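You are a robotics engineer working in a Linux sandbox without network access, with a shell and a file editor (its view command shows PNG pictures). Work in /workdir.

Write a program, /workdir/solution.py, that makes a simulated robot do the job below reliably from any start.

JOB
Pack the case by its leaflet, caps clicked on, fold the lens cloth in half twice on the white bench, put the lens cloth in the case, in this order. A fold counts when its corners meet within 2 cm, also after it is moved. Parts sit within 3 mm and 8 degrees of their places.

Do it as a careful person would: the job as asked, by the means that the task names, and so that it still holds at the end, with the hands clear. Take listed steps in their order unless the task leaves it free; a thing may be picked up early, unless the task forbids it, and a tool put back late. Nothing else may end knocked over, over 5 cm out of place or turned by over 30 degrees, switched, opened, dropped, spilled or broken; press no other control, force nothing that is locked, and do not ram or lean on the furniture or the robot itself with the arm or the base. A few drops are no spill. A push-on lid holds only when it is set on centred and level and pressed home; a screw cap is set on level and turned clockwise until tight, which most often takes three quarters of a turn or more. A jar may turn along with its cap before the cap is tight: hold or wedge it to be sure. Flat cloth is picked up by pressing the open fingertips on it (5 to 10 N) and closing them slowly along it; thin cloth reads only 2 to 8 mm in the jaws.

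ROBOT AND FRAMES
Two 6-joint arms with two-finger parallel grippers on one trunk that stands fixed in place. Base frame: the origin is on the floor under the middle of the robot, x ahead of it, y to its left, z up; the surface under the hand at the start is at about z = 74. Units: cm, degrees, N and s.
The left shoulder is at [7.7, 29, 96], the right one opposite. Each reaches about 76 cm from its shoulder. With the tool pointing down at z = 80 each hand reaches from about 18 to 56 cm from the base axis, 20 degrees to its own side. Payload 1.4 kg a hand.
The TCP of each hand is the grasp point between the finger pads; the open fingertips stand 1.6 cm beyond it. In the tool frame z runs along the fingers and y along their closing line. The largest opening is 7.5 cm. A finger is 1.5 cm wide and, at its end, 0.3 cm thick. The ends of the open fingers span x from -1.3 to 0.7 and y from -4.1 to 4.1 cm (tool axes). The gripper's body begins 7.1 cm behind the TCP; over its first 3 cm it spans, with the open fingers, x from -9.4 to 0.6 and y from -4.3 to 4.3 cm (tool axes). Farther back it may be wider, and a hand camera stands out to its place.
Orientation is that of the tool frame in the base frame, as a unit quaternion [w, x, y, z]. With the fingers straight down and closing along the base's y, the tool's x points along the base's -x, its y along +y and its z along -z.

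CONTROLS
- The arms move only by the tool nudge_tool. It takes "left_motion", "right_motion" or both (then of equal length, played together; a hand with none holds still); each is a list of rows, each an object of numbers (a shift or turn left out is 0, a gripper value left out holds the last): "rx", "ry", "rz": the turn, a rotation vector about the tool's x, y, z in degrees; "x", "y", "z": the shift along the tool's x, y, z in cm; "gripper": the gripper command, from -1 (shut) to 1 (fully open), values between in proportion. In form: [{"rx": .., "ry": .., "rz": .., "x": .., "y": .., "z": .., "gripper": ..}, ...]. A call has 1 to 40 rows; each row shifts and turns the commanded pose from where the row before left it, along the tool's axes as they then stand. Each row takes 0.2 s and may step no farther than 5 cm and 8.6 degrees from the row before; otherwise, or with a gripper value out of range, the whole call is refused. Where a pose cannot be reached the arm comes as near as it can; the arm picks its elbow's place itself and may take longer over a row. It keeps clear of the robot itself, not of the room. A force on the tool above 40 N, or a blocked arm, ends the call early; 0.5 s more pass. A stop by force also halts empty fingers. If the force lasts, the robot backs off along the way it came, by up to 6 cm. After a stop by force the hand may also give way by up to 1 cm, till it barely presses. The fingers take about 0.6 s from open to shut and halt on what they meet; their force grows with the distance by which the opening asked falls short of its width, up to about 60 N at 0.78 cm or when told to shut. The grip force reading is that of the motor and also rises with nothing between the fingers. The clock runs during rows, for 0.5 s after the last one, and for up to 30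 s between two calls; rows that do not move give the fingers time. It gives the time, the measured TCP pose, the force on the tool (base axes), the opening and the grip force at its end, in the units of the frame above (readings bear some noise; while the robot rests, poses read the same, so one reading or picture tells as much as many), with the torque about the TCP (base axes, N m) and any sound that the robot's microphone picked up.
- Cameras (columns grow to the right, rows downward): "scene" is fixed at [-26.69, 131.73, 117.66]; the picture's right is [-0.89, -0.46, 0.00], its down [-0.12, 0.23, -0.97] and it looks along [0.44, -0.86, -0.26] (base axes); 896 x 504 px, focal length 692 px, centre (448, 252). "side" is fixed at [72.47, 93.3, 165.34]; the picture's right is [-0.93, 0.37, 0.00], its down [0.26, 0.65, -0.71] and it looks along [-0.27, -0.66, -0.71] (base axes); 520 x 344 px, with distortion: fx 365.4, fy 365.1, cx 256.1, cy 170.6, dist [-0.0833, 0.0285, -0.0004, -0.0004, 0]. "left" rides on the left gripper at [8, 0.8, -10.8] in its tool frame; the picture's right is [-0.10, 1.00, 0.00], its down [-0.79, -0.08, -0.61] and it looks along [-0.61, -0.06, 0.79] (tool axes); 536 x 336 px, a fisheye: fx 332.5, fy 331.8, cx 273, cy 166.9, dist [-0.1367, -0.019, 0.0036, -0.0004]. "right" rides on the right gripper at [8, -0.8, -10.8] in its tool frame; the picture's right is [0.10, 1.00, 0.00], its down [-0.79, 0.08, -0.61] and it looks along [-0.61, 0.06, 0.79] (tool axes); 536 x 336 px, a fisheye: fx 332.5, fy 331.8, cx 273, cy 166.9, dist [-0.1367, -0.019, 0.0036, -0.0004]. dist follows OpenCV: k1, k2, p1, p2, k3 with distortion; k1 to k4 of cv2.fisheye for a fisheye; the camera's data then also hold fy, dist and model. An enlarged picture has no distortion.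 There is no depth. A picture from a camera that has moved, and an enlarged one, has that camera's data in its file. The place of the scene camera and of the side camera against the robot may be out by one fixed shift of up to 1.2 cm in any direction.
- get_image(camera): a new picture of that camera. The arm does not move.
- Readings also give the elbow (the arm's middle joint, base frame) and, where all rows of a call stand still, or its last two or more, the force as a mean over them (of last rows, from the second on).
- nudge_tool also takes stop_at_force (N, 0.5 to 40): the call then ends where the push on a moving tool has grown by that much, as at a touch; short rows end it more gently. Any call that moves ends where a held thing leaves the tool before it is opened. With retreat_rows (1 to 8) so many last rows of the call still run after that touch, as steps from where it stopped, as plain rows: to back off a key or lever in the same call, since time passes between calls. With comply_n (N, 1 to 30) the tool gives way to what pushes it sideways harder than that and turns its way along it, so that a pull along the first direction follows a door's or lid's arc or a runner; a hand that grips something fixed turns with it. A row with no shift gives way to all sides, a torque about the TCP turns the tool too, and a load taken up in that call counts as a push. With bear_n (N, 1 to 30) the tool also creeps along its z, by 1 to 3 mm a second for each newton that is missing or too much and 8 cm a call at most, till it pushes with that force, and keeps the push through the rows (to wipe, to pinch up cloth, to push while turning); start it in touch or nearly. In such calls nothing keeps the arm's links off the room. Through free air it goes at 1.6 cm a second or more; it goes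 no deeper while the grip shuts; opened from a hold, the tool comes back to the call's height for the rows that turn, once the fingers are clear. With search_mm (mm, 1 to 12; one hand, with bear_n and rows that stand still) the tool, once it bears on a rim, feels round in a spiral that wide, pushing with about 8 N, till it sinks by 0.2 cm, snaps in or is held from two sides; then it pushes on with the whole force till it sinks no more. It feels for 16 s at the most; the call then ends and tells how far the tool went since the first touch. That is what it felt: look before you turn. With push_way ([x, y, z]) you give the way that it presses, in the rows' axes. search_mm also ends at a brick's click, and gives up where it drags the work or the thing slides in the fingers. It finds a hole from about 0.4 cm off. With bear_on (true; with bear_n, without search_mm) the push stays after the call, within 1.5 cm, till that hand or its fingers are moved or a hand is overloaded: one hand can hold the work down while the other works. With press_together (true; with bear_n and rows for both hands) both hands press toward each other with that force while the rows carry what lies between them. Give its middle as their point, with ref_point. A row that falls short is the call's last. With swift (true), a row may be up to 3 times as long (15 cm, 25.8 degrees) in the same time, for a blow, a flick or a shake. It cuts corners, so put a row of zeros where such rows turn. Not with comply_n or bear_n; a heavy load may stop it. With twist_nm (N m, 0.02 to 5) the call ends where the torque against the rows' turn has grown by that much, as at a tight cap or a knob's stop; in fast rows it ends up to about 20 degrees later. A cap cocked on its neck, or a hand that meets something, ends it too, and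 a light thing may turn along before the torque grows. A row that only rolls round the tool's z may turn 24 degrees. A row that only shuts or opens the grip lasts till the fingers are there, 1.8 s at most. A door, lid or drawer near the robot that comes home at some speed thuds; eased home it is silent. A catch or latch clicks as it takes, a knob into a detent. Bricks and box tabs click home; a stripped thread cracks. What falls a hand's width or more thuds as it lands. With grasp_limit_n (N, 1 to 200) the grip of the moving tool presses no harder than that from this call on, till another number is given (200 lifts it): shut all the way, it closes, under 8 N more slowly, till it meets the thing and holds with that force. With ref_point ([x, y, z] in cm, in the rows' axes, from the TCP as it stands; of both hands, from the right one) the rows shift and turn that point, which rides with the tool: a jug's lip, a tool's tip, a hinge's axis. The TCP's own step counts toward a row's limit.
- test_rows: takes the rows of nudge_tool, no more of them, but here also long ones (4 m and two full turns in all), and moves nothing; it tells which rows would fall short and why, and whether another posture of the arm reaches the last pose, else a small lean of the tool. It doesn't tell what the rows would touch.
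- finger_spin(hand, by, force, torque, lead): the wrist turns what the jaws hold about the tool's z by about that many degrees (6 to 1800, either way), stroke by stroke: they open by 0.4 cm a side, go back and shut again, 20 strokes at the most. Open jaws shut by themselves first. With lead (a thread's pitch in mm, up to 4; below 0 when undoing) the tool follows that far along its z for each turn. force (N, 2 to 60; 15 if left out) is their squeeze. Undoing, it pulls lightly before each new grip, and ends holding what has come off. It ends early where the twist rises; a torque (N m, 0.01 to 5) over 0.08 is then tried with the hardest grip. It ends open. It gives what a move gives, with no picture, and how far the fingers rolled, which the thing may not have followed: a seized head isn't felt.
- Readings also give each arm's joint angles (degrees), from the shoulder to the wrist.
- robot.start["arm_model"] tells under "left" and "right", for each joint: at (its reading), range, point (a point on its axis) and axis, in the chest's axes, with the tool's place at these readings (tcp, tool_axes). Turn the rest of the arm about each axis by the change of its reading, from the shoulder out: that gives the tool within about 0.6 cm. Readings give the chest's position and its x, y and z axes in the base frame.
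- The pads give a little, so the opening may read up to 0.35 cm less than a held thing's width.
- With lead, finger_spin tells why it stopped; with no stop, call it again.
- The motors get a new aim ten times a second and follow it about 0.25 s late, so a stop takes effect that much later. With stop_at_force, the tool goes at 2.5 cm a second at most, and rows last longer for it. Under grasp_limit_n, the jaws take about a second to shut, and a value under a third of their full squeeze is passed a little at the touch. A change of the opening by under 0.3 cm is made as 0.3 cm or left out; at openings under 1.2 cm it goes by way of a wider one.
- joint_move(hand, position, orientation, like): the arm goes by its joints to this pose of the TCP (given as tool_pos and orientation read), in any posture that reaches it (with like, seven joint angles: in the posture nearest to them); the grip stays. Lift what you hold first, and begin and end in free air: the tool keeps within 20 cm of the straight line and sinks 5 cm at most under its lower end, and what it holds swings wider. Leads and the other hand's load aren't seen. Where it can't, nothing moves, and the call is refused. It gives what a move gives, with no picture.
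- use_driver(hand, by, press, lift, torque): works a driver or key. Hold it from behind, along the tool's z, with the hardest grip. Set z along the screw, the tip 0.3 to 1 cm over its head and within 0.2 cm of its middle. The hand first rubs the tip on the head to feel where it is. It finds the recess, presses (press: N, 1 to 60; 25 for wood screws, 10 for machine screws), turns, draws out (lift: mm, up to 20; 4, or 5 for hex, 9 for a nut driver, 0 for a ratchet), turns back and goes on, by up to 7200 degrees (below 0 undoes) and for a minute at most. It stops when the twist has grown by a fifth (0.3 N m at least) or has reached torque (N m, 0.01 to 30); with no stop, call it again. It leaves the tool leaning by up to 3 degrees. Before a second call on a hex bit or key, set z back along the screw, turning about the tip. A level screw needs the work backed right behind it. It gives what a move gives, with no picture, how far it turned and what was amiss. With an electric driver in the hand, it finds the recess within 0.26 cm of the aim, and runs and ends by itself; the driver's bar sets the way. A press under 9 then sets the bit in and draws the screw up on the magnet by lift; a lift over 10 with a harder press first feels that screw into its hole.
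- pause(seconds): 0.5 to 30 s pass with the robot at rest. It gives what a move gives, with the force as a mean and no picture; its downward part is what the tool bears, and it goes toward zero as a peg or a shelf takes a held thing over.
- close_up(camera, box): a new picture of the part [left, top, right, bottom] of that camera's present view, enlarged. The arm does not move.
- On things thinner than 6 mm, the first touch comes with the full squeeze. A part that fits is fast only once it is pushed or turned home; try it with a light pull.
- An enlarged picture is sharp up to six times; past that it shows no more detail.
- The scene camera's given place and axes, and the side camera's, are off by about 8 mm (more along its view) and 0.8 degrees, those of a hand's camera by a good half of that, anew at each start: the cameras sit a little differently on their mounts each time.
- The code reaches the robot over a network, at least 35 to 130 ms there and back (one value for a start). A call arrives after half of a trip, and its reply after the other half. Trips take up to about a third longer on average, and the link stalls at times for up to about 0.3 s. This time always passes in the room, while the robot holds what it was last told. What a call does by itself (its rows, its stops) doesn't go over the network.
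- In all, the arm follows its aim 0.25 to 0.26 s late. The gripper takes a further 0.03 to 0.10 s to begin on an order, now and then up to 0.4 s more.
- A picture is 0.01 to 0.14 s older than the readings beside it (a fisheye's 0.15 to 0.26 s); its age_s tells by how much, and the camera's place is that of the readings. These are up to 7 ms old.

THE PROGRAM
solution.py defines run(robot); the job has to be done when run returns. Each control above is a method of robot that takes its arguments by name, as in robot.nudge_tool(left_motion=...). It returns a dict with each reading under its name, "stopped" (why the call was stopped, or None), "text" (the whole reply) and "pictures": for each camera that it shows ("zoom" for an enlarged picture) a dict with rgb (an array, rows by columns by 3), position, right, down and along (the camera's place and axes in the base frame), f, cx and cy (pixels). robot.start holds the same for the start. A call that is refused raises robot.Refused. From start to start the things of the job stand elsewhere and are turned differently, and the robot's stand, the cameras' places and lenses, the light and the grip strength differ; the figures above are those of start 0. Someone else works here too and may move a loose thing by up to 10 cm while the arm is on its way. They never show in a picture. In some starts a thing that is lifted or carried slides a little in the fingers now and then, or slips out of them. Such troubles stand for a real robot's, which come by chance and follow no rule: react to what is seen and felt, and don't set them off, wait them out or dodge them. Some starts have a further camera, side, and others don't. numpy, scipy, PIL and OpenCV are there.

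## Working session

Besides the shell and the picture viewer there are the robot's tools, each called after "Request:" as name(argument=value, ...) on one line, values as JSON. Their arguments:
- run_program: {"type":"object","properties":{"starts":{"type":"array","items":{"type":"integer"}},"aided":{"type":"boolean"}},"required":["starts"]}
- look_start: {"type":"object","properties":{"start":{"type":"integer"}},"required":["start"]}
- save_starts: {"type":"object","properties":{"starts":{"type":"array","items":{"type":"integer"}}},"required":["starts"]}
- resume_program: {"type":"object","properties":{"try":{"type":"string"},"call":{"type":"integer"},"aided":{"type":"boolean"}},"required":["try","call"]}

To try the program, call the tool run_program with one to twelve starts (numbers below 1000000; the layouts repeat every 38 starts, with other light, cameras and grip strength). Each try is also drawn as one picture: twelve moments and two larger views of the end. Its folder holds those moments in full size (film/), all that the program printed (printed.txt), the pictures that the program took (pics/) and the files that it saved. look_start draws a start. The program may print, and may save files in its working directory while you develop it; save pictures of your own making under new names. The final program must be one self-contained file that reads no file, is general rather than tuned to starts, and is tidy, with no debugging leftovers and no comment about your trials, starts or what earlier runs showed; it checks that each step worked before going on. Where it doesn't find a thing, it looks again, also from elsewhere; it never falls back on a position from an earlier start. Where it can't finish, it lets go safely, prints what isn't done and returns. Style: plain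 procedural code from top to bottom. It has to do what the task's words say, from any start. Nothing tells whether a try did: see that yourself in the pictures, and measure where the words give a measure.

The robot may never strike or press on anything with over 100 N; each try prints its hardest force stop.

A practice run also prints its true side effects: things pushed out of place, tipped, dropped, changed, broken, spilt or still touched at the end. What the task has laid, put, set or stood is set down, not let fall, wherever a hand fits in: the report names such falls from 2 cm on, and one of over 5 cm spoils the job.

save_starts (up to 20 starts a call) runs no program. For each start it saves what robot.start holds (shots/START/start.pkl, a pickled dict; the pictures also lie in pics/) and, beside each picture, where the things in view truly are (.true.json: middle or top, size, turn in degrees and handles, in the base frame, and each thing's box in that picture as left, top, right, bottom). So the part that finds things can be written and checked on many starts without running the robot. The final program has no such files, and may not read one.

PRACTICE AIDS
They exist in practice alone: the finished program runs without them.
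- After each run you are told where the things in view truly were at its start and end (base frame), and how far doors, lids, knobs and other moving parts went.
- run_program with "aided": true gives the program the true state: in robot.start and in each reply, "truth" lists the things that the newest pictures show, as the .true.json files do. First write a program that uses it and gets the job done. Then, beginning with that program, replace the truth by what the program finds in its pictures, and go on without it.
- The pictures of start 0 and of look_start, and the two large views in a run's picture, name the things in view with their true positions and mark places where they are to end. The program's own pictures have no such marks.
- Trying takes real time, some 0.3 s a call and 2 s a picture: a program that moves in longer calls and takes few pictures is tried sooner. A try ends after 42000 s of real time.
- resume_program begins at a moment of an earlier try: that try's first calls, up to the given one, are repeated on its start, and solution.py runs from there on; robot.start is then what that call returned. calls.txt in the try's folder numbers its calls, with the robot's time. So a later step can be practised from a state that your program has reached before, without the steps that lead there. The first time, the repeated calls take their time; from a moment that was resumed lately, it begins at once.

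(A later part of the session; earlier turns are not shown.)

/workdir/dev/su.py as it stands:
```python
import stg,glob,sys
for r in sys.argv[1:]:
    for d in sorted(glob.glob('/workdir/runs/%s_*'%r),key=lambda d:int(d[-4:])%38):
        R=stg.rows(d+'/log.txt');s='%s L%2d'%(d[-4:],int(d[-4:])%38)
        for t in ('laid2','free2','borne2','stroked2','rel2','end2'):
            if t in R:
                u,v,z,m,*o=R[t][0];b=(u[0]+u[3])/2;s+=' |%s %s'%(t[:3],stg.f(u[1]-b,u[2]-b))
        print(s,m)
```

Request:
run_program(starts=[5023,5038,5047,5061,5076,5085,5099,5114,5123,5137,5152,5161], aided=true)

```text
start 5023: the program ran to its end; ended at 333 s after 174 calls; force stops 0; side effects: none; picture: runs/127_start5023/film.png
truly, at the start (base frame, cm): polish tin middle [43.4, -37.6, 75.6], turned 42.0 degrees; eye loupe middle [34.4, -46.5, 75.8], turned 152.0 degrees; lens brush middle [44.0, -51.9, 77.8], turned -9.0 degrees; dust blower middle [35.2, -36.9, 78.6], turned -162.0 degrees; swab tube middle [35.6, -5.1, 77.5], turned -11.0 degrees; lens cleaner middle [41.9, -13.5, 78.1], turned -81.0 degrees; cleaner cap middle [32.6, -11.4, 75.3], turned 15.0 degrees; swab cap middle [36.3, -22.3, 74.7], turned -86.0 degrees; polish cap middle [42.9, -28.5, 74.6], turned -90.0 degrees; lens cloth middle [51.3, 12.5, 74.0], its own corners [[39.1, 29.1, 74.1], [34.8, 1.3, 74.1], [62.7, -3.5, 74.1], [67.0, 24.3, 74.1]], 100% lying open; white bench top [64.0, -11.5, 74.0], turned -90.0 degrees; case top [58.0, -35.9, 74.5], turned -90.0 degrees
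truly, at the end (base frame, cm): polish tin middle [43.4, -37.6, 75.6], turned 42.0 degrees; eye loupe middle [34.4, -46.5, 75.8], turned 152.0 degrees; lens brush middle [44.0, -51.9, 77.8], turned -9.0 degrees; dust blower middle [35.2, -36.9, 78.6], turned -162.0 degrees; swab tube middle [35.6, -5.1, 77.5], turned -11.0 degrees; lens cleaner middle [41.9, -13.5, 78.1], turned -81.0 degrees; cleaner cap middle [32.6, -11.4, 75.3], turned 15.0 degrees; swab cap middle [36.3, -22.3, 74.7], turned -86.0 degrees; polish cap middle [42.9, -28.5, 74.6], turned -90.0 degrees; lens cloth middle [45.0, 18.0, 74.4], its own corners [[53.7, 22.5, 74.2], [53.2, 22.0, 74.3], [53.4, 22.3, 74.3], [53.1, 22.4, 74.1]], 26% lying open; white bench top [64.0, -11.5, 74.0], turned -90.0 degrees; case top [58.0, -35.9, 74.5], turned -90.0 degrees; spot lens middle [42.5, 71.5, 74.5], turned -90.0 degrees; lamp hood middle [52.5, 68.0, 76.8], turned -90.0 degrees
{'SF': 10}
fold 1 gap 0.2 -0.8 shear -0.7 -0.6 rel2 0.7/0.7

start 5038: the program ran to its end; ended at 342 s after 167 calls; force stops 0; side effects: none; picture: runs/127_start5038/film.png
truly, at the start (base frame, cm): polish tin middle [49.0, -54.1, 75.6], turned -162.0 degrees; eye loupe middle [41.4, -50.0, 75.8], turned 3.0 degrees; lens brush middle [36.5, -15.7, 77.8], turned -137.0 degrees; dust blower middle [50.1, -47.1, 78.6], turned 0.0 degrees; swab tube middle [35.7, -32.0, 77.5], turned -96.0 degrees; lens cleaner middle [36.0, -7.7, 78.1], turned 35.0 degrees; cleaner cap middle [29.1, -2.5, 75.3], turned 54.0 degrees; swab cap middle [29.4, -8.0, 74.7], turned -114.0 degrees; polish cap middle [28.9, -26.9, 74.6], turned -93.0 degrees; lens cloth middle [45.4, 16.6, 74.0], its own corners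 [[27.5, 26.9, 74.1], [34.8, -0.2, 74.1], [62.3, 6.6, 74.1], [55.1, 33.8, 74.1]], 100% lying open; white bench top [59.0, -6.5, 74.0], turned -90.0 degrees; case top [53.0, -30.9, 74.5], turned -90.0 degrees; blue case middle [53.0, -24.5, 75.2], turned -90.0 degrees
truly, at the end (base frame, cm): polish tin middle [49.0, -54.1, 75.6], turned -162.0 degrees; eye loupe middle [41.4, -50.0, 75.8], turned 3.0 degrees; lens brush middle [36.5, -15.7, 77.8], turned -137.0 degrees; dust blower middle [50.1, -47.1, 78.6], turned 0.0 degrees; swab tube middle [35.7, -32.0, 77.5], turned -96.0 degrees; lens cleaner middle [36.0, -7.7, 78.1], turned 35.0 degrees; cleaner cap middle [29.1, -2.5, 75.3], turned 54.0 degrees; swab cap middle [29.4, -8.0, 74.7], turned -114.0 degrees; polish cap middle [28.9, -26.9, 74.6], turned -93.0 degrees; lens cloth middle [41.9, 19.7, 74.4], its own corners [[49.0, 25.8, 74.2], [48.9, 26.3, 75.1], [48.4, 26.6, 75.4], [48.4, 25.6, 74.1]], 28% lying open; white bench top [59.0, -6.5, 74.0], turned -90.0 degrees; case top [53.0, -30.9, 74.5], turned -90.0 degrees; lamp hood middle [47.5, 73.0, 76.8], turned -90.0 degrees; spot lens middle [37.5, 76.5, 74.5], turned -90.0 degrees
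{'SF': 10}
fold 1 gap 0.0 0.0 shear -0.5 -0.5 rel2 1.6/1.0

start 5047: the program ran to its end; ended at 381 s after 194 calls; force stops 0; side effects: none; picture: runs/127_start5047/film.png
truly, at the start (base frame, cm): polish tin middle [51.3, -58.2, 75.6], turned 174.0 degrees; eye loupe middle [38.6, -42.1, 75.8], turned 130.0 degrees; lens brush middle [39.8, -29.0, 77.8], turned 91.0 degrees; dust blower middle [46.3, -45.0, 78.6], turned 27.0 degrees; swab tube middle [38.0, -14.0, 77.5], turned -73.0 degrees; lens cleaner middle [47.5, -13.6, 78.1], turned 67.0 degrees; cleaner cap middle [39.0, -5.4, 75.3], turned 16.0 degrees; swab cap middle [46.6, -23.0, 74.7], turned 4.0 degrees; polish cap middle [37.8, -34.8, 74.6], turned -165.0 degrees; lens cloth middle [61.0, 10.7, 74.0], its own corners [[45.4, 24.2, 74.1], [47.4, -3.8, 74.1], [75.7, -2.4, 74.1], [73.8, 25.7, 74.1]], 100% lying open; white bench top [69.0, -11.5, 74.0], turned -90.0 degrees; case top [63.0, -35.9, 74.5], turned -90.0 degrees; blue case middle [63.0, -29.5, 75.2], turned -90.0 degrees
truly, at the end (base frame, cm): polish tin middle [51.3, -58.2, 75.6], turned 174.0 degrees; eye loupe middle [38.6, -42.1, 75.8], turned 130.0 degrees; lens brush middle [39.8, -29.0, 77.8], turned 91.0 degrees; dust blower middle [46.3, -45.0, 78.6], turned 27.0 degrees; swab tube middle [38.0, -14.0, 77.5], turned -73.0 degrees; lens cleaner middle [47.5, -13.6, 78.1], turned 67.0 degrees; cleaner cap middle [43.7, -1.9, 75.3], turned 17.0 degrees; swab cap middle [46.6, -23.0, 74.7], turned 4.0 degrees; polish cap middle [37.8, -34.8, 74.6], turned -165.0 degrees; lens cloth middle [45.6, 15.4, 74.4], its own corners [[52.9, 22.4, 74.2], [53.1, 22.4, 74.9], [47.2, 14.6, 76.0],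 [51.9, 21.7, 74.1]], 28% lying open; white bench top [69.0, -11.5, 74.0], turned -90.0 degrees; case top [63.0, -35.9, 74.5], turned -90.0 degrees; spot lens middle [47.5, 71.5, 74.5], turned -90.0 degrees; lamp hood middle [57.5, 68.0, 76.8], turned -90.0 degrees
{'SF': 10}
fold 1 gap 0.0 -0.1 shear -0.5 -0.4 rel2 9.8/9.8

start 5061: the program ran to its end; ended at 312 s after 169 calls; force stops 0; side effects: none; picture: runs/127_start5061/film.png
truly, at the start (base frame, cm): polish tin middle [43.4, -37.6, 75.6], turned 42.0 degrees; eye loupe middle [34.4, -46.5, 75.8], turned 152.0 degrees; lens brush middle [44.0, -51.9, 77.8], turned -9.0 degrees; dust blower middle [35.2, -36.9, 78.6], turned -162.0 degrees; swab tube middle [35.6, -5.1, 77.5], turned -11.0 degrees; lens cleaner middle [41.9, -13.5, 78.1], turned -81.0 degrees; cleaner cap middle [32.6, -11.4, 75.3], turned 15.0 degrees; swab cap middle [36.3, -22.3, 74.7], turned -86.0 degrees; polish cap middle [42.9, -28.5, 74.6], turned -90.0 degrees; lens cloth middle [51.3, 12.5, 74.0], its own corners [[39.1, 29.1, 74.1], [34.8, 1.3, 74.1], [62.7, -3.5, 74.1], [67.0, 24.3, 74.1]], 100% lying open; white bench top [64.0, -11.5, 74.0], turned -90.0 degrees; case top [58.0, -35.9, 74.5], turned -90.0 degrees; blue case middle [58.0, -29.5, 75.2], turned -90.0 degrees
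truly, at the end (base frame, cm): polish tin middle [43.4, -37.6, 75.6], turned 42.0 degrees; eye loupe middle [34.4, -46.5, 75.8], turned 152.0 degrees; lens brush middle [44.0, -51.9, 77.8], turned -9.0 degrees; dust blower middle [35.2, -36.9, 78.6], turned -162.0 degrees; swab tube middle [35.6, -5.1, 77.5], turned -11.0 degrees; lens cleaner middle [41.9, -13.5, 78.1], turned -81.0 degrees; cleaner cap middle [32.6, -11.4, 75.3], turned 15.0 degrees; swab cap middle [36.3, -22.3, 74.7], turned -86.0 degrees; polish cap middle [42.9, -28.5, 74.6], turned -90.0 degrees; lens cloth middle [40.5, 23.6, 74.4], its own corners [[48.6, 29.3, 74.2], [48.0, 29.8, 74.5], [47.0, 30.0, 75.3], [47.6, 28.7, 74.1]], 28% lying open; white bench top [64.0, -11.5, 74.0], turned -90.0 degrees; case top [58.0, -35.9, 74.5], turned -90.0 degrees; spot lens middle [42.5, 71.5, 74.5], turned -90.0 degrees; lamp hood middle [52.5, 68.0, 76.8], turned -90.0 degrees
{'ST': 2}
fold 1 gap 0.5 0.1 shear -0.6 -0.6 rel2 2.1/1.7

start 5076: the program ran to its end; ended at 317 s after 165 calls; force stops 0; side effects: none; picture: runs/127_start5076/film.png
truly, at the start (base frame, cm): polish tin middle [49.0, -54.1, 75.6], turned -162.0 degrees; eye loupe middle [41.4, -50.0, 75.8], turned 3.0 degrees; lens brush middle [36.5, -15.7, 77.8], turned -137.0 degrees; dust blower middle [50.1, -47.1, 78.6], turned 0.0 degrees; swab tube middle [35.7, -32.0, 77.5], turned -96.0 degrees; lens cleaner middle [36.0, -7.7, 78.1], turned 35.0 degrees; cleaner cap middle [29.1, -2.5, 75.3], turned 54.0 degrees; swab cap middle [29.4, -8.0, 74.7], turned -114.0 degrees; polish cap middle [28.9, -26.9, 74.6], turned -93.0 degrees; lens cloth middle [45.4, 16.6, 74.0], its own corners [[27.5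, 26.9, 74.1], [34.8, -0.2, 74.1], [62.3, 6.6, 74.1], [55.1, 33.8, 74.1]], 100% lying open; white bench top [59.0, -6.5, 74.0], turned -90.0 degrees; case top [53.0, -30.9, 74.5], turned -90.0 degrees; blue case middle [53.0, -24.5, 75.2], turned -90.0 degrees
truly, at the end (base frame, cm): polish tin middle [49.0, -54.1, 75.6], turned -162.0 degrees; eye loupe middle [41.4, -50.0, 75.8], turned 3.0 degrees; lens brush middle [36.5, -15.7, 77.8], turned -137.0 degrees; dust blower middle [50.1, -47.1, 78.6], turned 0.0 degrees; swab tube middle [35.7, -32.0, 77.5], turned -96.0 degrees; lens cleaner middle [36.0, -7.7, 78.1], turned 35.0 degrees; cleaner cap middle [29.1, -2.5, 75.3], turned 54.0 degrees; swab cap middle [29.4, -8.0, 74.7], turned -114.0 degrees; polish cap middle [28.9, -26.9, 74.6], turned -93.0 degrees; lens cloth middle [41.7, 21.0, 74.4], its own corners [[49.7, 27.3, 74.2], [49.3, 26.7, 74.3], [47.6, 27.6, 75.4], [48.6, 26.7, 74.1]], 27% lying open; white bench top [59.0, -6.5, 74.0], turned -90.0 degrees; case top [53.0, -30.9, 74.5], turned -90.0 degrees; lamp hood middle [47.5, 73.0, 76.8], turned -90.0 degrees; spot lens middle [37.5, 76.5, 74.5], turned -90.0 degrees
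{'ST': 2}
fold 1 gap 0.6 -1.4 shear -0.5 -0.6 rel2 2.4/2.1

start 5085: the program ran to its end; ended at 782 s after 499 calls; force stops 0; side effects: none; picture: runs/127_start5085/film.png
truly, at the start (base frame, cm): polish tin middle [51.3, -58.2, 75.6], turned 174.0 degrees; eye loupe middle [38.6, -42.1, 75.8], turned 130.0 degrees; lens brush middle [39.8, -29.0, 77.8], turned 91.0 degrees; dust blower middle [46.3, -45.0, 78.6], turned 27.0 degrees; swab tube middle [38.1, -14.0, 77.5], turned -73.0 degrees; lens cleaner middle [47.5, -13.6, 78.1], turned 67.0 degrees; cleaner cap middle [39.0, -5.4, 75.3], turned 16.0 degrees; swab cap middle [46.6, -23.0, 74.7], turned 4.0 degrees; polish cap middle [37.8, -34.8, 74.6], turned -165.0 degrees; lens cloth middle [61.0, 10.7, 74.0], its own corners [[45.4, 24.3, 74.1], [47.4, -3.8, 74.1], [75.7, -2.4, 74.1], [73.8, 25.7, 74.1]], 100% lying open; white bench top [69.0, -11.5, 74.0], turned -90.0 degrees; case top [63.0, -35.9, 74.5], turned -90.0 degrees; blue case middle [63.0, -29.5, 75.2], turned -90.0 degrees
truly, at the end (base frame, cm): polish tin middle [51.3, -58.2, 75.6], turned 174.0 degrees; eye loupe middle [38.6, -42.1, 75.8], turned 130.0 degrees; lens brush middle [39.8, -29.0, 77.8], turned 91.0 degrees; dust blower middle [46.3, -45.0, 78.6], turned 27.0 degrees; swab tube middle [38.1, -14.0, 77.5], turned -73.0 degrees; lens cleaner middle [47.5, -13.6, 78.1], turned 67.0 degrees; cleaner cap middle [39.0, -5.4, 75.3], turned 16.0 degrees; swab cap middle [46.6, -23.0, 74.7], turned 4.0 degrees; polish cap middle [37.8, -34.8, 74.6], turned -165.0 degrees; lens cloth middle [40.7, 18.0, 74.4], its own corners [[44.7, 26.7, 74.1], [42.7, 26.5, 75.3], [41.9, 27.4, 74.1],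 [47.8, 22.4, 74.1]], 29% lying open; white bench top [69.0, -11.5, 74.0], turned -90.0 degrees; case top [63.0, -35.9, 74.5], turned -90.0 degrees; spot lens middle [47.5, 71.5, 74.5], turned -90.0 degrees; lamp hood middle [57.5, 68.0, 76.8], turned -90.0 degrees
{'ST': 2}
fold 1 gap 0.1 -0.1 shear -0.6 -0.5 rel2 7.7/7.7

start 5099: the program ran to its end; ended at 344 s after 171 calls; force stops 0; side effects: none; picture: runs/127_start5099/film.png
truly, at the start (base frame, cm): polish tin middle [43.4, -37.6, 75.6], turned 42.0 degrees; eye loupe middle [34.4, -46.5, 75.8], turned 152.0 degrees; lens brush middle [44.0, -51.9, 77.8], turned -9.0 degrees; dust blower middle [35.2, -36.9, 78.6], turned -162.0 degrees; swab tube middle [35.6, -5.1, 77.5], turned -11.0 degrees; lens cleaner middle [41.9, -13.5, 78.1], turned -81.0 degrees; cleaner cap middle [32.6, -11.4, 75.3], turned 15.0 degrees; swab cap middle [36.3, -22.2, 74.7], turned -86.0 degrees; polish cap middle [42.9, -28.5, 74.6], turned -90.0 degrees; lens cloth middle [51.3, 12.5, 74.0], its own corners [[39.1, 29.1, 74.1], [34.8, 1.3, 74.1], [62.7, -3.5, 74.1], [67.0, 24.3, 74.1]], 100% lying open; white bench top [64.0, -11.5, 74.0], turned -90.0 degrees; case top [58.0, -35.9, 74.5], turned -90.0 degrees; blue case middle [58.0, -29.5, 75.2], turned -90.0 degrees
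truly, at the end (base frame, cm): polish tin middle [43.4, -37.6, 75.6], turned 42.0 degrees; eye loupe middle [34.4, -46.5, 75.8], turned 152.0 degrees; lens brush middle [44.0, -51.9, 77.8], turned -9.0 degrees; dust blower middle [35.2, -36.9, 78.6], turned -162.0 degrees; swab tube middle [35.6, -5.1, 77.5], turned -11.0 degrees; lens cleaner middle [41.9, -13.5, 78.1], turned -81.0 degrees; cleaner cap middle [32.6, -11.4, 75.3], turned 15.0 degrees; swab cap middle [36.3, -22.2, 74.7], turned -86.0 degrees; polish cap middle [42.9, -28.5, 74.6], turned -90.0 degrees; lens cloth middle [47.0, 19.4, 74.5], its own corners [[55.7, 25.7, 74.1], [55.3, 25.3, 74.2], [49.0, 27.2, 74.9], [55.3, 23.4, 74.1]], 30% lying open; white bench top [64.0, -11.5, 74.0], turned -90.0 degrees; case top [58.0, -35.9, 74.5], turned -90.0 degrees; spot lens middle [42.5, 71.5, 74.5], turned -90.0 degrees; lamp hood middle [52.5, 68.0, 76.8], turned -90.0 degrees
{'EDGE': {'left': 3.7, 'right': 1.1}}
fold 1 gap -0.2 0.0 shear -0.7 -0.7 rel2 7.4/7.4

start 5114: the program ran to its end; ended at 334 s after 168 calls; force stops 0; side effects: none; picture: runs/127_start5114/film.png
truly, at the start (base frame, cm): polish tin middle [49.0, -54.1, 75.6], turned -162.0 degrees; eye loupe middle [41.4, -50.0, 75.8], turned 3.0 degrees; lens brush middle [36.5, -15.7, 77.8], turned -137.0 degrees; dust blower middle [50.1, -47.1, 78.6], turned 0.0 degrees; swab tube middle [35.7, -32.0, 77.5], turned -96.0 degrees; lens cleaner middle [36.0, -7.7, 78.1], turned 35.0 degrees; cleaner cap middle [29.1, -2.5, 75.3], turned 54.0 degrees; swab cap middle [29.4, -8.0, 74.7], turned -114.0 degrees; polish cap middle [28.9, -26.9, 74.6], turned -93.0 degrees; lens cloth middle [45.4, 16.6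, 74.0], its own corners [[27.5, 26.9, 74.1], [34.8, -0.2, 74.1], [62.3, 6.6, 74.1], [55.1, 33.8, 74.1]], 100% lying open; white bench top [59.0, -6.5, 74.0], turned -90.0 degrees; case top [53.0, -30.9, 74.5], turned -90.0 degrees; blue case middle [53.0, -24.5, 75.2], turned -90.0 degrees
truly, at the end (base frame, cm): polish tin middle [49.0, -54.1, 75.6], turned -162.0 degrees; eye loupe middle [41.4, -50.0, 75.8], turned 3.0 degrees; lens brush middle [36.5, -15.7, 77.8], turned -137.0 degrees; dust blower middle [50.1, -47.1, 78.6], turned 0.0 degrees; swab tube middle [35.7, -32.0, 77.5], turned -96.0 degrees; lens cleaner middle [36.0, -7.7, 78.1], turned 35.0 degrees; cleaner cap middle [29.1, -2.5, 75.3], turned 54.0 degrees; swab cap middle [29.4, -8.0, 74.7], turned -114.0 degrees; polish cap middle [28.9, -26.9, 74.6], turned -93.0 degrees; lens cloth middle [43.1, 16.1, 74.4], its own corners [[51.3, 21.5, 74.2], [50.9, 21.1, 74.3], [50.7, 21.1, 74.4], [50.9, 21.4, 74.1]], 26% lying open; white bench top [59.0, -6.5, 74.0], turned -90.0 degrees; case top [53.0, -30.9, 74.5], turned -90.0 degrees; lamp hood middle [47.5, 73.0, 76.8], turned -90.0 degrees
{'EDGE': {'left': 3.7, 'right': 1.1}}
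fold 1 gap 0.0 0.1 shear -0.7 -0.6 rel2 0.7/0.7

start 5123: the program ran to its end; ended at 391 s after 209 calls; force stops 0; side effects: none; picture: runs/127_start5123/film.png
truly, at the start (base frame, cm): polish tin middle [51.3, -58.2, 75.6], turned 174.0 degrees; eye loupe middle [38.6, -42.1, 75.8], turned 130.0 degrees; lens brush middle [39.8, -29.0, 77.8], turned 91.0 degrees; dust blower middle [46.3, -45.0, 78.6], turned 27.0 degrees; swab tube middle [38.0, -14.0, 77.5], turned -73.0 degrees; lens cleaner middle [47.5, -13.6, 78.1], turned 67.0 degrees; cleaner cap middle [39.0, -5.4, 75.3], turned 16.0 degrees; swab cap middle [46.6, -23.0, 74.7], turned 4.0 degrees; polish cap middle [37.8, -34.8, 74.6], turned -165.0 degrees; lens cloth middle [61.0, 10.7, 74.0], its own corners [[45.4, 24.2, 74.1], [47.4, -3.8, 74.1], [75.7, -2.4, 74.1], [73.8, 25.7, 74.1]], 100% lying open; white bench top [69.0, -11.5, 74.0], turned -90.0 degrees; case top [63.0, -35.9, 74.5], turned -90.0 degrees; blue case middle [63.0, -29.5, 75.2], turned -90.0 degrees
truly, at the end (base frame, cm): polish tin middle [51.3, -58.2, 75.6], turned 174.0 degrees; eye loupe middle [38.6, -42.1, 75.8], turned 130.0 degrees; lens brush middle [39.8, -29.0, 77.8], turned 91.0 degrees; dust blower middle [46.3, -45.0, 78.6], turned 27.0 degrees; swab tube middle [38.0, -14.0, 77.5], turned -73.0 degrees; lens cleaner middle [47.5, -13.6, 78.1], turned 67.0 degrees; cleaner cap middle [39.0, -5.4, 75.3], turned 16.0 degrees; swab cap middle [46.6, -23.0, 74.7], turned 4.0 degrees; polish cap middle [37.8, -34.8, 74.6], turned -165.0 degrees; lens cloth middle [47.6, 13.0, 74.4], its own corners [[53.0, 21.0, 74.1], [54.0, 21.1, 75.4], [51.4, 21.0, 74.3], [55.7, 15.5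, 74.1]], 29% lying open; white bench top [69.0, -11.5, 74.0], turned -90.0 degrees; case top [63.0, -35.9, 74.5], turned -90.0 degrees; spot lens middle [47.5, 71.5, 74.5], turned -90.0 degrees; lamp hood middle [57.5, 68.0, 76.8], turned -90.0 degrees
{'EDGE': {'left': 3.7, 'right': 1.1}}
fold 1 gap 5.1 -0.4 shear 2.5 2.6 rel2 7.0/7.0

start 5137: the program ran to its end; ended at 354 s after 179 calls; force stops 0; side effects: none; picture: runs/127_start5137/film.png
truly, at the start (base frame, cm): polish tin middle [43.4, -37.6, 75.6], turned 42.0 degrees; eye loupe middle [34.4, -46.5, 75.8], turned 152.0 degrees; lens brush middle [44.0, -51.9, 77.8], turned -9.0 degrees; dust blower middle [35.2, -36.9, 78.6], turned -162.0 degrees; swab tube middle [35.6, -5.1, 77.5], turned -11.0 degrees; lens cleaner middle [41.9, -13.5, 78.1], turned -81.0 degrees; cleaner cap middle [32.6, -11.4, 75.3], turned 15.0 degrees; swab cap middle [36.3, -22.3, 74.7], turned -86.0 degrees; polish cap middle [42.9, -28.5, 74.6], turned -90.0 degrees; lens cloth middle [51.3, 12.5, 74.0], its own corners [[39.1, 29.1, 74.1], [34.8, 1.3, 74.1], [62.7, -3.5, 74.1], [67.0, 24.3, 74.1]], 100% lying open; white bench top [64.0, -11.5, 74.0], turned -90.0 degrees; case top [58.0, -35.9, 74.5], turned -90.0 degrees; blue case middle [58.0, -29.5, 75.2], turned -90.0 degrees
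truly, at the end (base frame, cm): polish tin middle [43.4, -37.6, 75.6], turned 42.0 degrees; eye loupe middle [34.4, -46.5, 75.8], turned 152.0 degrees; lens brush middle [44.0, -51.9, 77.8], turned -9.0 degrees; dust blower middle [35.2, -36.9, 78.6], turned -162.0 degrees; swab tube middle [35.6, -5.1, 77.5], turned -11.0 degrees; lens cleaner middle [41.9, -13.5, 78.1], turned -81.0 degrees; cleaner cap middle [32.6, -11.4, 75.3], turned 15.0 degrees; swab cap middle [36.3, -22.3, 74.7], turned -86.0 degrees; polish cap middle [42.9, -28.5, 74.6], turned -90.0 degrees; lens cloth middle [45.5, 19.1, 74.5], its own corners [[51.9, 24.9, 74.1], [52.0, 26.5, 75.3], [51.1, 26.6, 75.6], [51.1, 24.2, 74.1]], 29% lying open; white bench top [64.0, -11.5, 74.0], turned -90.0 degrees; case top [58.0, -35.9, 74.5], turned -90.0 degrees; spot lens middle [42.5, 71.5, 74.5], turned -90.0 degrees; lamp hood middle [52.5, 68.0, 76.8], turned -90.0 degrees
{'SF': 3.5}
fold 1 gap 0.1 0.4 shear -0.8 -0.7 rel2 2.8/2.5

start 5152: the program ran to its end; ended at 321 s after 159 calls; force stops 0; side effects: none; picture: runs/127_start5152/film.png
truly, at the start (base frame, cm): polish tin middle [49.0, -54.1, 75.6], turned -162.0 degrees; eye loupe middle [41.4, -50.0, 75.8], turned 3.0 degrees; lens brush middle [36.5, -15.7, 77.8], turned -137.0 degrees; dust blower middle [50.1, -47.1, 78.6], turned 0.0 degrees; swab tube middle [35.7, -32.0, 77.5], turned -96.0 degrees; lens cleaner middle [36.0, -7.7, 78.1], turned 35.0 degrees; cleaner cap middle [29.1, -2.5, 75.3], turned 54.0 degrees; swab cap middle [29.4, -8.0, 74.7], turned -114.0 degrees; polish cap middle [28.9, -26.9, 74.6], turned -93.0 degrees; lens cloth middle [45.4, 16.6, 74.0], its own corners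 [[27.5, 26.9, 74.1], [34.8, -0.2, 74.1], [62.3, 6.6, 74.1], [55.1, 33.8, 74.1]], 100% lying open; white bench top [59.0, -6.5, 74.0], turned -90.0 degrees; case top [53.0, -30.9, 74.5], turned -90.0 degrees; blue case middle [53.0, -24.5, 75.2], turned -90.0 degrees
truly, at the end (base frame, cm): polish tin middle [49.0, -54.1, 75.6], turned -162.0 degrees; eye loupe middle [41.4, -50.0, 75.8], turned 3.0 degrees; lens brush middle [36.5, -15.7, 77.8], turned -137.0 degrees; dust blower middle [50.1, -47.1, 78.6], turned 0.0 degrees; swab tube middle [35.7, -32.0, 77.5], turned -96.0 degrees; lens cleaner middle [36.0, -7.7, 78.1], turned 35.0 degrees; cleaner cap middle [29.1, -2.5, 75.3], turned 54.0 degrees; swab cap middle [29.4, -8.0, 74.7], turned -114.0 degrees; polish cap middle [28.9, -26.9, 74.6], turned -93.0 degrees; lens cloth middle [41.2, 21.0, 74.4], its own corners [[48.1, 28.0, 74.2], [48.1, 27.9, 75.1], [47.2, 28.0, 75.3], [47.1, 27.5, 74.1]], 27% lying open; white bench top [59.0, -6.5, 74.0], turned -90.0 degrees; case top [53.0, -30.9, 74.5], turned -90.0 degrees; lamp hood middle [47.5, 73.0, 76.8], turned -90.0 degrees; spot lens middle [37.5, 76.5, 74.5], turned -90.0 degrees
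{'SF': 3.5}
fold 1 gap 0.4 -0.1 shear -0.4 -0.4 rel2 1.5/1.1

start 5161: the program ran to its end; ended at 388 s after 191 calls; force stops 0; side effects: none; picture: runs/127_start5161/film.png
truly, at the start (base frame, cm): polish tin middle [51.3, -58.2, 75.6], turned 174.0 degrees; eye loupe middle [38.6, -42.1, 75.8], turned 130.0 degrees; lens brush middle [39.8, -29.0, 77.8], turned 91.0 degrees; dust blower middle [46.3, -45.0, 78.6], turned 27.0 degrees; swab tube middle [38.0, -14.0, 77.5], turned -73.0 degrees; lens cleaner middle [47.5, -13.6, 78.1], turned 67.0 degrees; cleaner cap middle [39.0, -5.4, 75.3], turned 16.0 degrees; swab cap middle [46.6, -23.0, 74.7], turned 4.0 degrees; polish cap middle [37.8, -34.8, 74.6], turned -165.0 degrees; lens cloth middle [61.0, 10.7, 74.0], its own corners [[45.4, 24.2, 74.1], [47.4, -3.8, 74.1], [75.7, -2.4, 74.1], [73.8, 25.7, 74.1]], 100% lying open; white bench top [69.0, -11.5, 74.0], turned -90.0 degrees; case top [63.0, -35.9, 74.5], turned -90.0 degrees; blue case middle [63.0, -29.5, 75.2], turned -90.0 degrees
truly, at the end (base frame, cm): polish tin middle [51.3, -58.2, 75.6], turned 174.0 degrees; eye loupe middle [38.6, -42.1, 75.8], turned 130.0 degrees; lens brush middle [39.8, -29.0, 77.8], turned 91.0 degrees; dust blower middle [46.3, -45.0, 78.6], turned 27.0 degrees; swab tube middle [38.0, -14.0, 77.5], turned -73.0 degrees; lens cleaner middle [47.5, -13.6, 78.1], turned 67.0 degrees; cleaner cap middle [39.0, -5.4, 75.3], turned 16.0 degrees; swab cap middle [46.6, -23.0, 74.7], turned 4.0 degrees; polish cap middle [37.8, -34.8, 74.6], turned -165.0 degrees; lens cloth middle [45.5, 13.9, 74.4], its own corners [[52.3, 21.2, 74.1], [51.7, 21.3, 75.2], [50.3, 21.2, 74.3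], [52.2, 19.8, 74.1]], 28% lying open; white bench top [69.0, -11.5, 74.0], turned -90.0 degrees; case top [63.0, -35.9, 74.5], turned -90.0 degrees; spot lens middle [47.5, 71.5, 74.5], turned -90.0 degrees; lamp hood middle [57.5, 68.0, 76.8], turned -90.0 degrees
{'SF': 3.5}
fold 1 gap -0.4 0.0 shear -0.8 -0.8 rel2 2.4/2.4
```

```bash
cd /workdir/dev; python3 stg.py 127; python3 su.py 127; for d in ../runs/127_*; do echo "${d##*start} $(grep -h 'behind\|jam\|TROUBLE\|again' $d/log.txt | cut -c1-60| tr '\n' '|')"; done; cat zz.py; python3 zz.py 127:5023 127:5038 127:5047 127:5061 127:5076 127:5099 127:5114 127:5137 127:5152 127:5161
```

```text
127:5023 |st +.7 +.2 n -.8 |sh +.6 +.2 z 2.0 1.6 w 0.40 0.42 |wa +.4 +.3 |rel 03 +.6 +.2 12 -.1 -.3 P -.1 -.2 z 0.3 0.3 = 0.7
127:5038 |st +.5 +.0 n +.0 |sh +.4 +.1 z 0.4 0.1 w 0.44 0.44 |wa +.4 +.2 |rel 03 +.6 +.2 12 +.5 -.3 P -.0 +.8 z 1.1 1.4 = 1.6
127:5047 |st +.5 +.1 n -.1 |sh +.4 +.0 z 2.6 1.3 w 0.87 0.46 |wa +.9 +.7 |rel 03 +1.0 +.7 12 +5.8 +7.9 P -2.2 -3.6 z 0.9 2.0 = 9.8
127:5061 |st +.6 +.5 n +.1 |sh +.6 +.5 z 2.9 0.1 w 0.32 0.42 |wa +.5 +.7 |rel 03 +1.0 +.6 12 +1.0 -.2 P -.6 +.9 z 0.5 1.3 = 2.1
127:5076 |st +.5 +.6 n -1.4 |sh +.5 +.6 z 2.9 0.1 w 0.32 0.42 |wa +.6 +.6 |rel 03 +1.1 +.6 12 +1.7 -1.0 P -.7 +.2 z 0.3 1.4 = 2.4
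127:5085 |st +.6 +.1 n -.1 |sh -2.6 +5.0 z 0.0 1.1 w 0.63 0.53 |wa -3.0 +4.7 |rel 03 -2.4 +4.7 12 +.7 -1.0 P -3.6 +2.9 z 1.3 0.1 = 7.7
127:5099 |st +.8 -.2 n +.0 |sh +.6 +.2 z 2.9 1.0 w 0.46 0.37 |wa -.4 +2.3 |rel 03 +.0 +2.4 12 +6.6 -.7 P -3.6 +1.0 z 0.2 0.9 = 7.4
127:5114 |st +.7 +.1 n +.1 |sh +.5 +.1 z 1.9 1.9 w 0.40 0.90 |wa +.4 +.1 |rel 03 +.3 +.2 12 +.2 +.0 P -.2 -.4 z 0.3 0.4 = 0.7
127:5123 |st -2.5 +5.2 n -.4 |sh -2.9 +5.4 z 0.9 1.3 w 0.30 0.38 |wa -3.7 +5.1 |rel 03 -3.1 +5.3 12 +2.6 +.2 P -1.9 +2.7 z 1.4 0.3 = 7.0
127:5137 |st +.8 +.1 n +.4 |sh +.8 +.1 z 1.1 0.2 w 0.34 0.40 |wa +.6 +.9 |rel 03 +.6 +.9 12 +.9 +.1 P -.3 +2.0 z 1.3 1.6 = 2.8
127:5152 |st +.4 +.3 n -.1 |sh +.3 +.3 z 0.4 0.0 w 0.38 0.45 |wa +.3 +.4 |rel 03 +1.0 +.5 12 +.9 -.1 P +.1 +.2 z 1.1 1.3 = 1.5
127:5161 |st +.8 -.4 n +.0 |sh +.6 -.1 z 1.5 0.4 w 0.29 0.40 |wa -.1 +1.4 |rel 03 +.1 +1.4 12 +1.4 +.2 P -1.3 +.7 z 1.2 0.3 = 2.4
5061 L 7 |lai -2.8 -2.9 |fre -.2 -2.6 |bor -.2 -2.6 |str -.4 -1.5 |rel -.1 -1.1 2.1
5137 L 7 |lai -2.8 -2.7 |fre -1.2 -3.4 |bor -.6 -3.2 |str +.0 -1.8 |rel +.1 -.8 2.8
5099 L 7 |lai -2.6 -9.7 |fre -.5 -10.1 |bor -.4 -9.8 |str -.6 -10.2 |rel -.3 -6.9 7.4
5023 L 7 |lai -2.8 -2.9 |fre -.1 -.4 |bor -.1 -.4 |str -.1 -.4 |rel -.1 +.0 0.7
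5114 L22 |lai -2.9 -2.9 |fre -.1 -1.1 |bor -.1 -1.1 |str -.1 -1.0 |rel -.2 -.3 0.7
5152 L22 |lai -3.5 -3.1 |fre -.2 -2.0 |bor -.2 -2.0 |str +.5 -.7 |rel +.5 -.4 1.5
5076 L22 |lai -2.8 -2.8 |fre +.2 -3.5 |bor +.1 -3.5 |str +.2 -2.2 |rel +.2 -1.5 2.4
5038 L22 |lai -3.6 -3.4 |fre -.3 -2.1 |bor -.3 -1.9 |str +.2 -.8 |rel +.2 -.3 1.6
5085 L31 |lai -4.9 -4.9 |fre -4.3 -5.2 |bor -4.3 -5.1 |str -4.3 -5.1 |rel -3.2 -3.9 7.7
5047 L31 |lai -2.9 -12.1 |fre +.4 -12.2 |bor +.3 -11.9 |str +.5 -7.5 |rel +.7 -5.1 9.8
5123 L31 |lai -4.8 -4.6 |fre -1.8 -3.9 |bor -1.8 -3.6 |str -.9 -3.8 |rel -.6 -3.2 7.0
5161 L31 |lai -2.8 -3.8 |fre -.8 -2.4 |bor -.9 -2.4 |str -.7 -2.3 |rel -.5 -1.9 2.4
5023   TROUBLE <run_path>.Trouble: there is no free way for the l|aim behind 0.0 0.0|
5038 aim behind 0.0 0.0|
5047 aim jam left 0.99|aim jam left 0.87|aim behind 0.0 0.0|
5061 aim behind 0.0 0.0|
5076 aim behind 0.0 0.0|
5085 aim behind 1.0 0.0|aim behind 1.0 0.0|aim behind 1.0 0.0|aim behind 1.0 0.0|  TROUBLE <run_path>.Trouble: the hands do not get both laye|aim behind 1.0 0.0|aim behind 1.0 0.0|aim behind 1.0 0.0|aim behind 1.0 0.0|  TROUBLE <run_path>.Trouble: the hands do not get both laye|aim behind 1.0 0.0|aim behind 1.0 0.0|aim behind 0.99 0.0|aim behind 0.0 0.0|
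5099   TROUBLE <run_path>.Trouble: there is no free way for the l|aim behind 0.0 0.0|
5114 aim jam right 0.9|aim jam right 0.9|aim behind 0.0 0.0|
5123 aim behind 0.67 0.0|aim behind 0.0 0.0|
5137   TROUBLE <run_path>.Trouble: there is no free way for the l|aim behind 0.0 0.0|
5152 aim behind 0.0 0.0|
5161 aim behind 0.0 0.0|
import cv2,glob,sys,numpy as np
out=[]
for a in sys.argv[1:]:
    d='/workdir/runs/%s_start%s'%tuple(a.split(':'))
    row=np.hstack([cv2.resize(cv2.imread(f),(200,200)) for f in sorted(glob.glob(d+'/z*.png'))[-4:]]).copy();cv2.putText(row,a,(2,194),0,.5,(0,0,255),2);out.append(row)
n=len(out)//2
cv2.imwrite('/workdir/v/a.png',np.hstack([np.vstack(out[:n]),np.vstack(out[n:])]))
```

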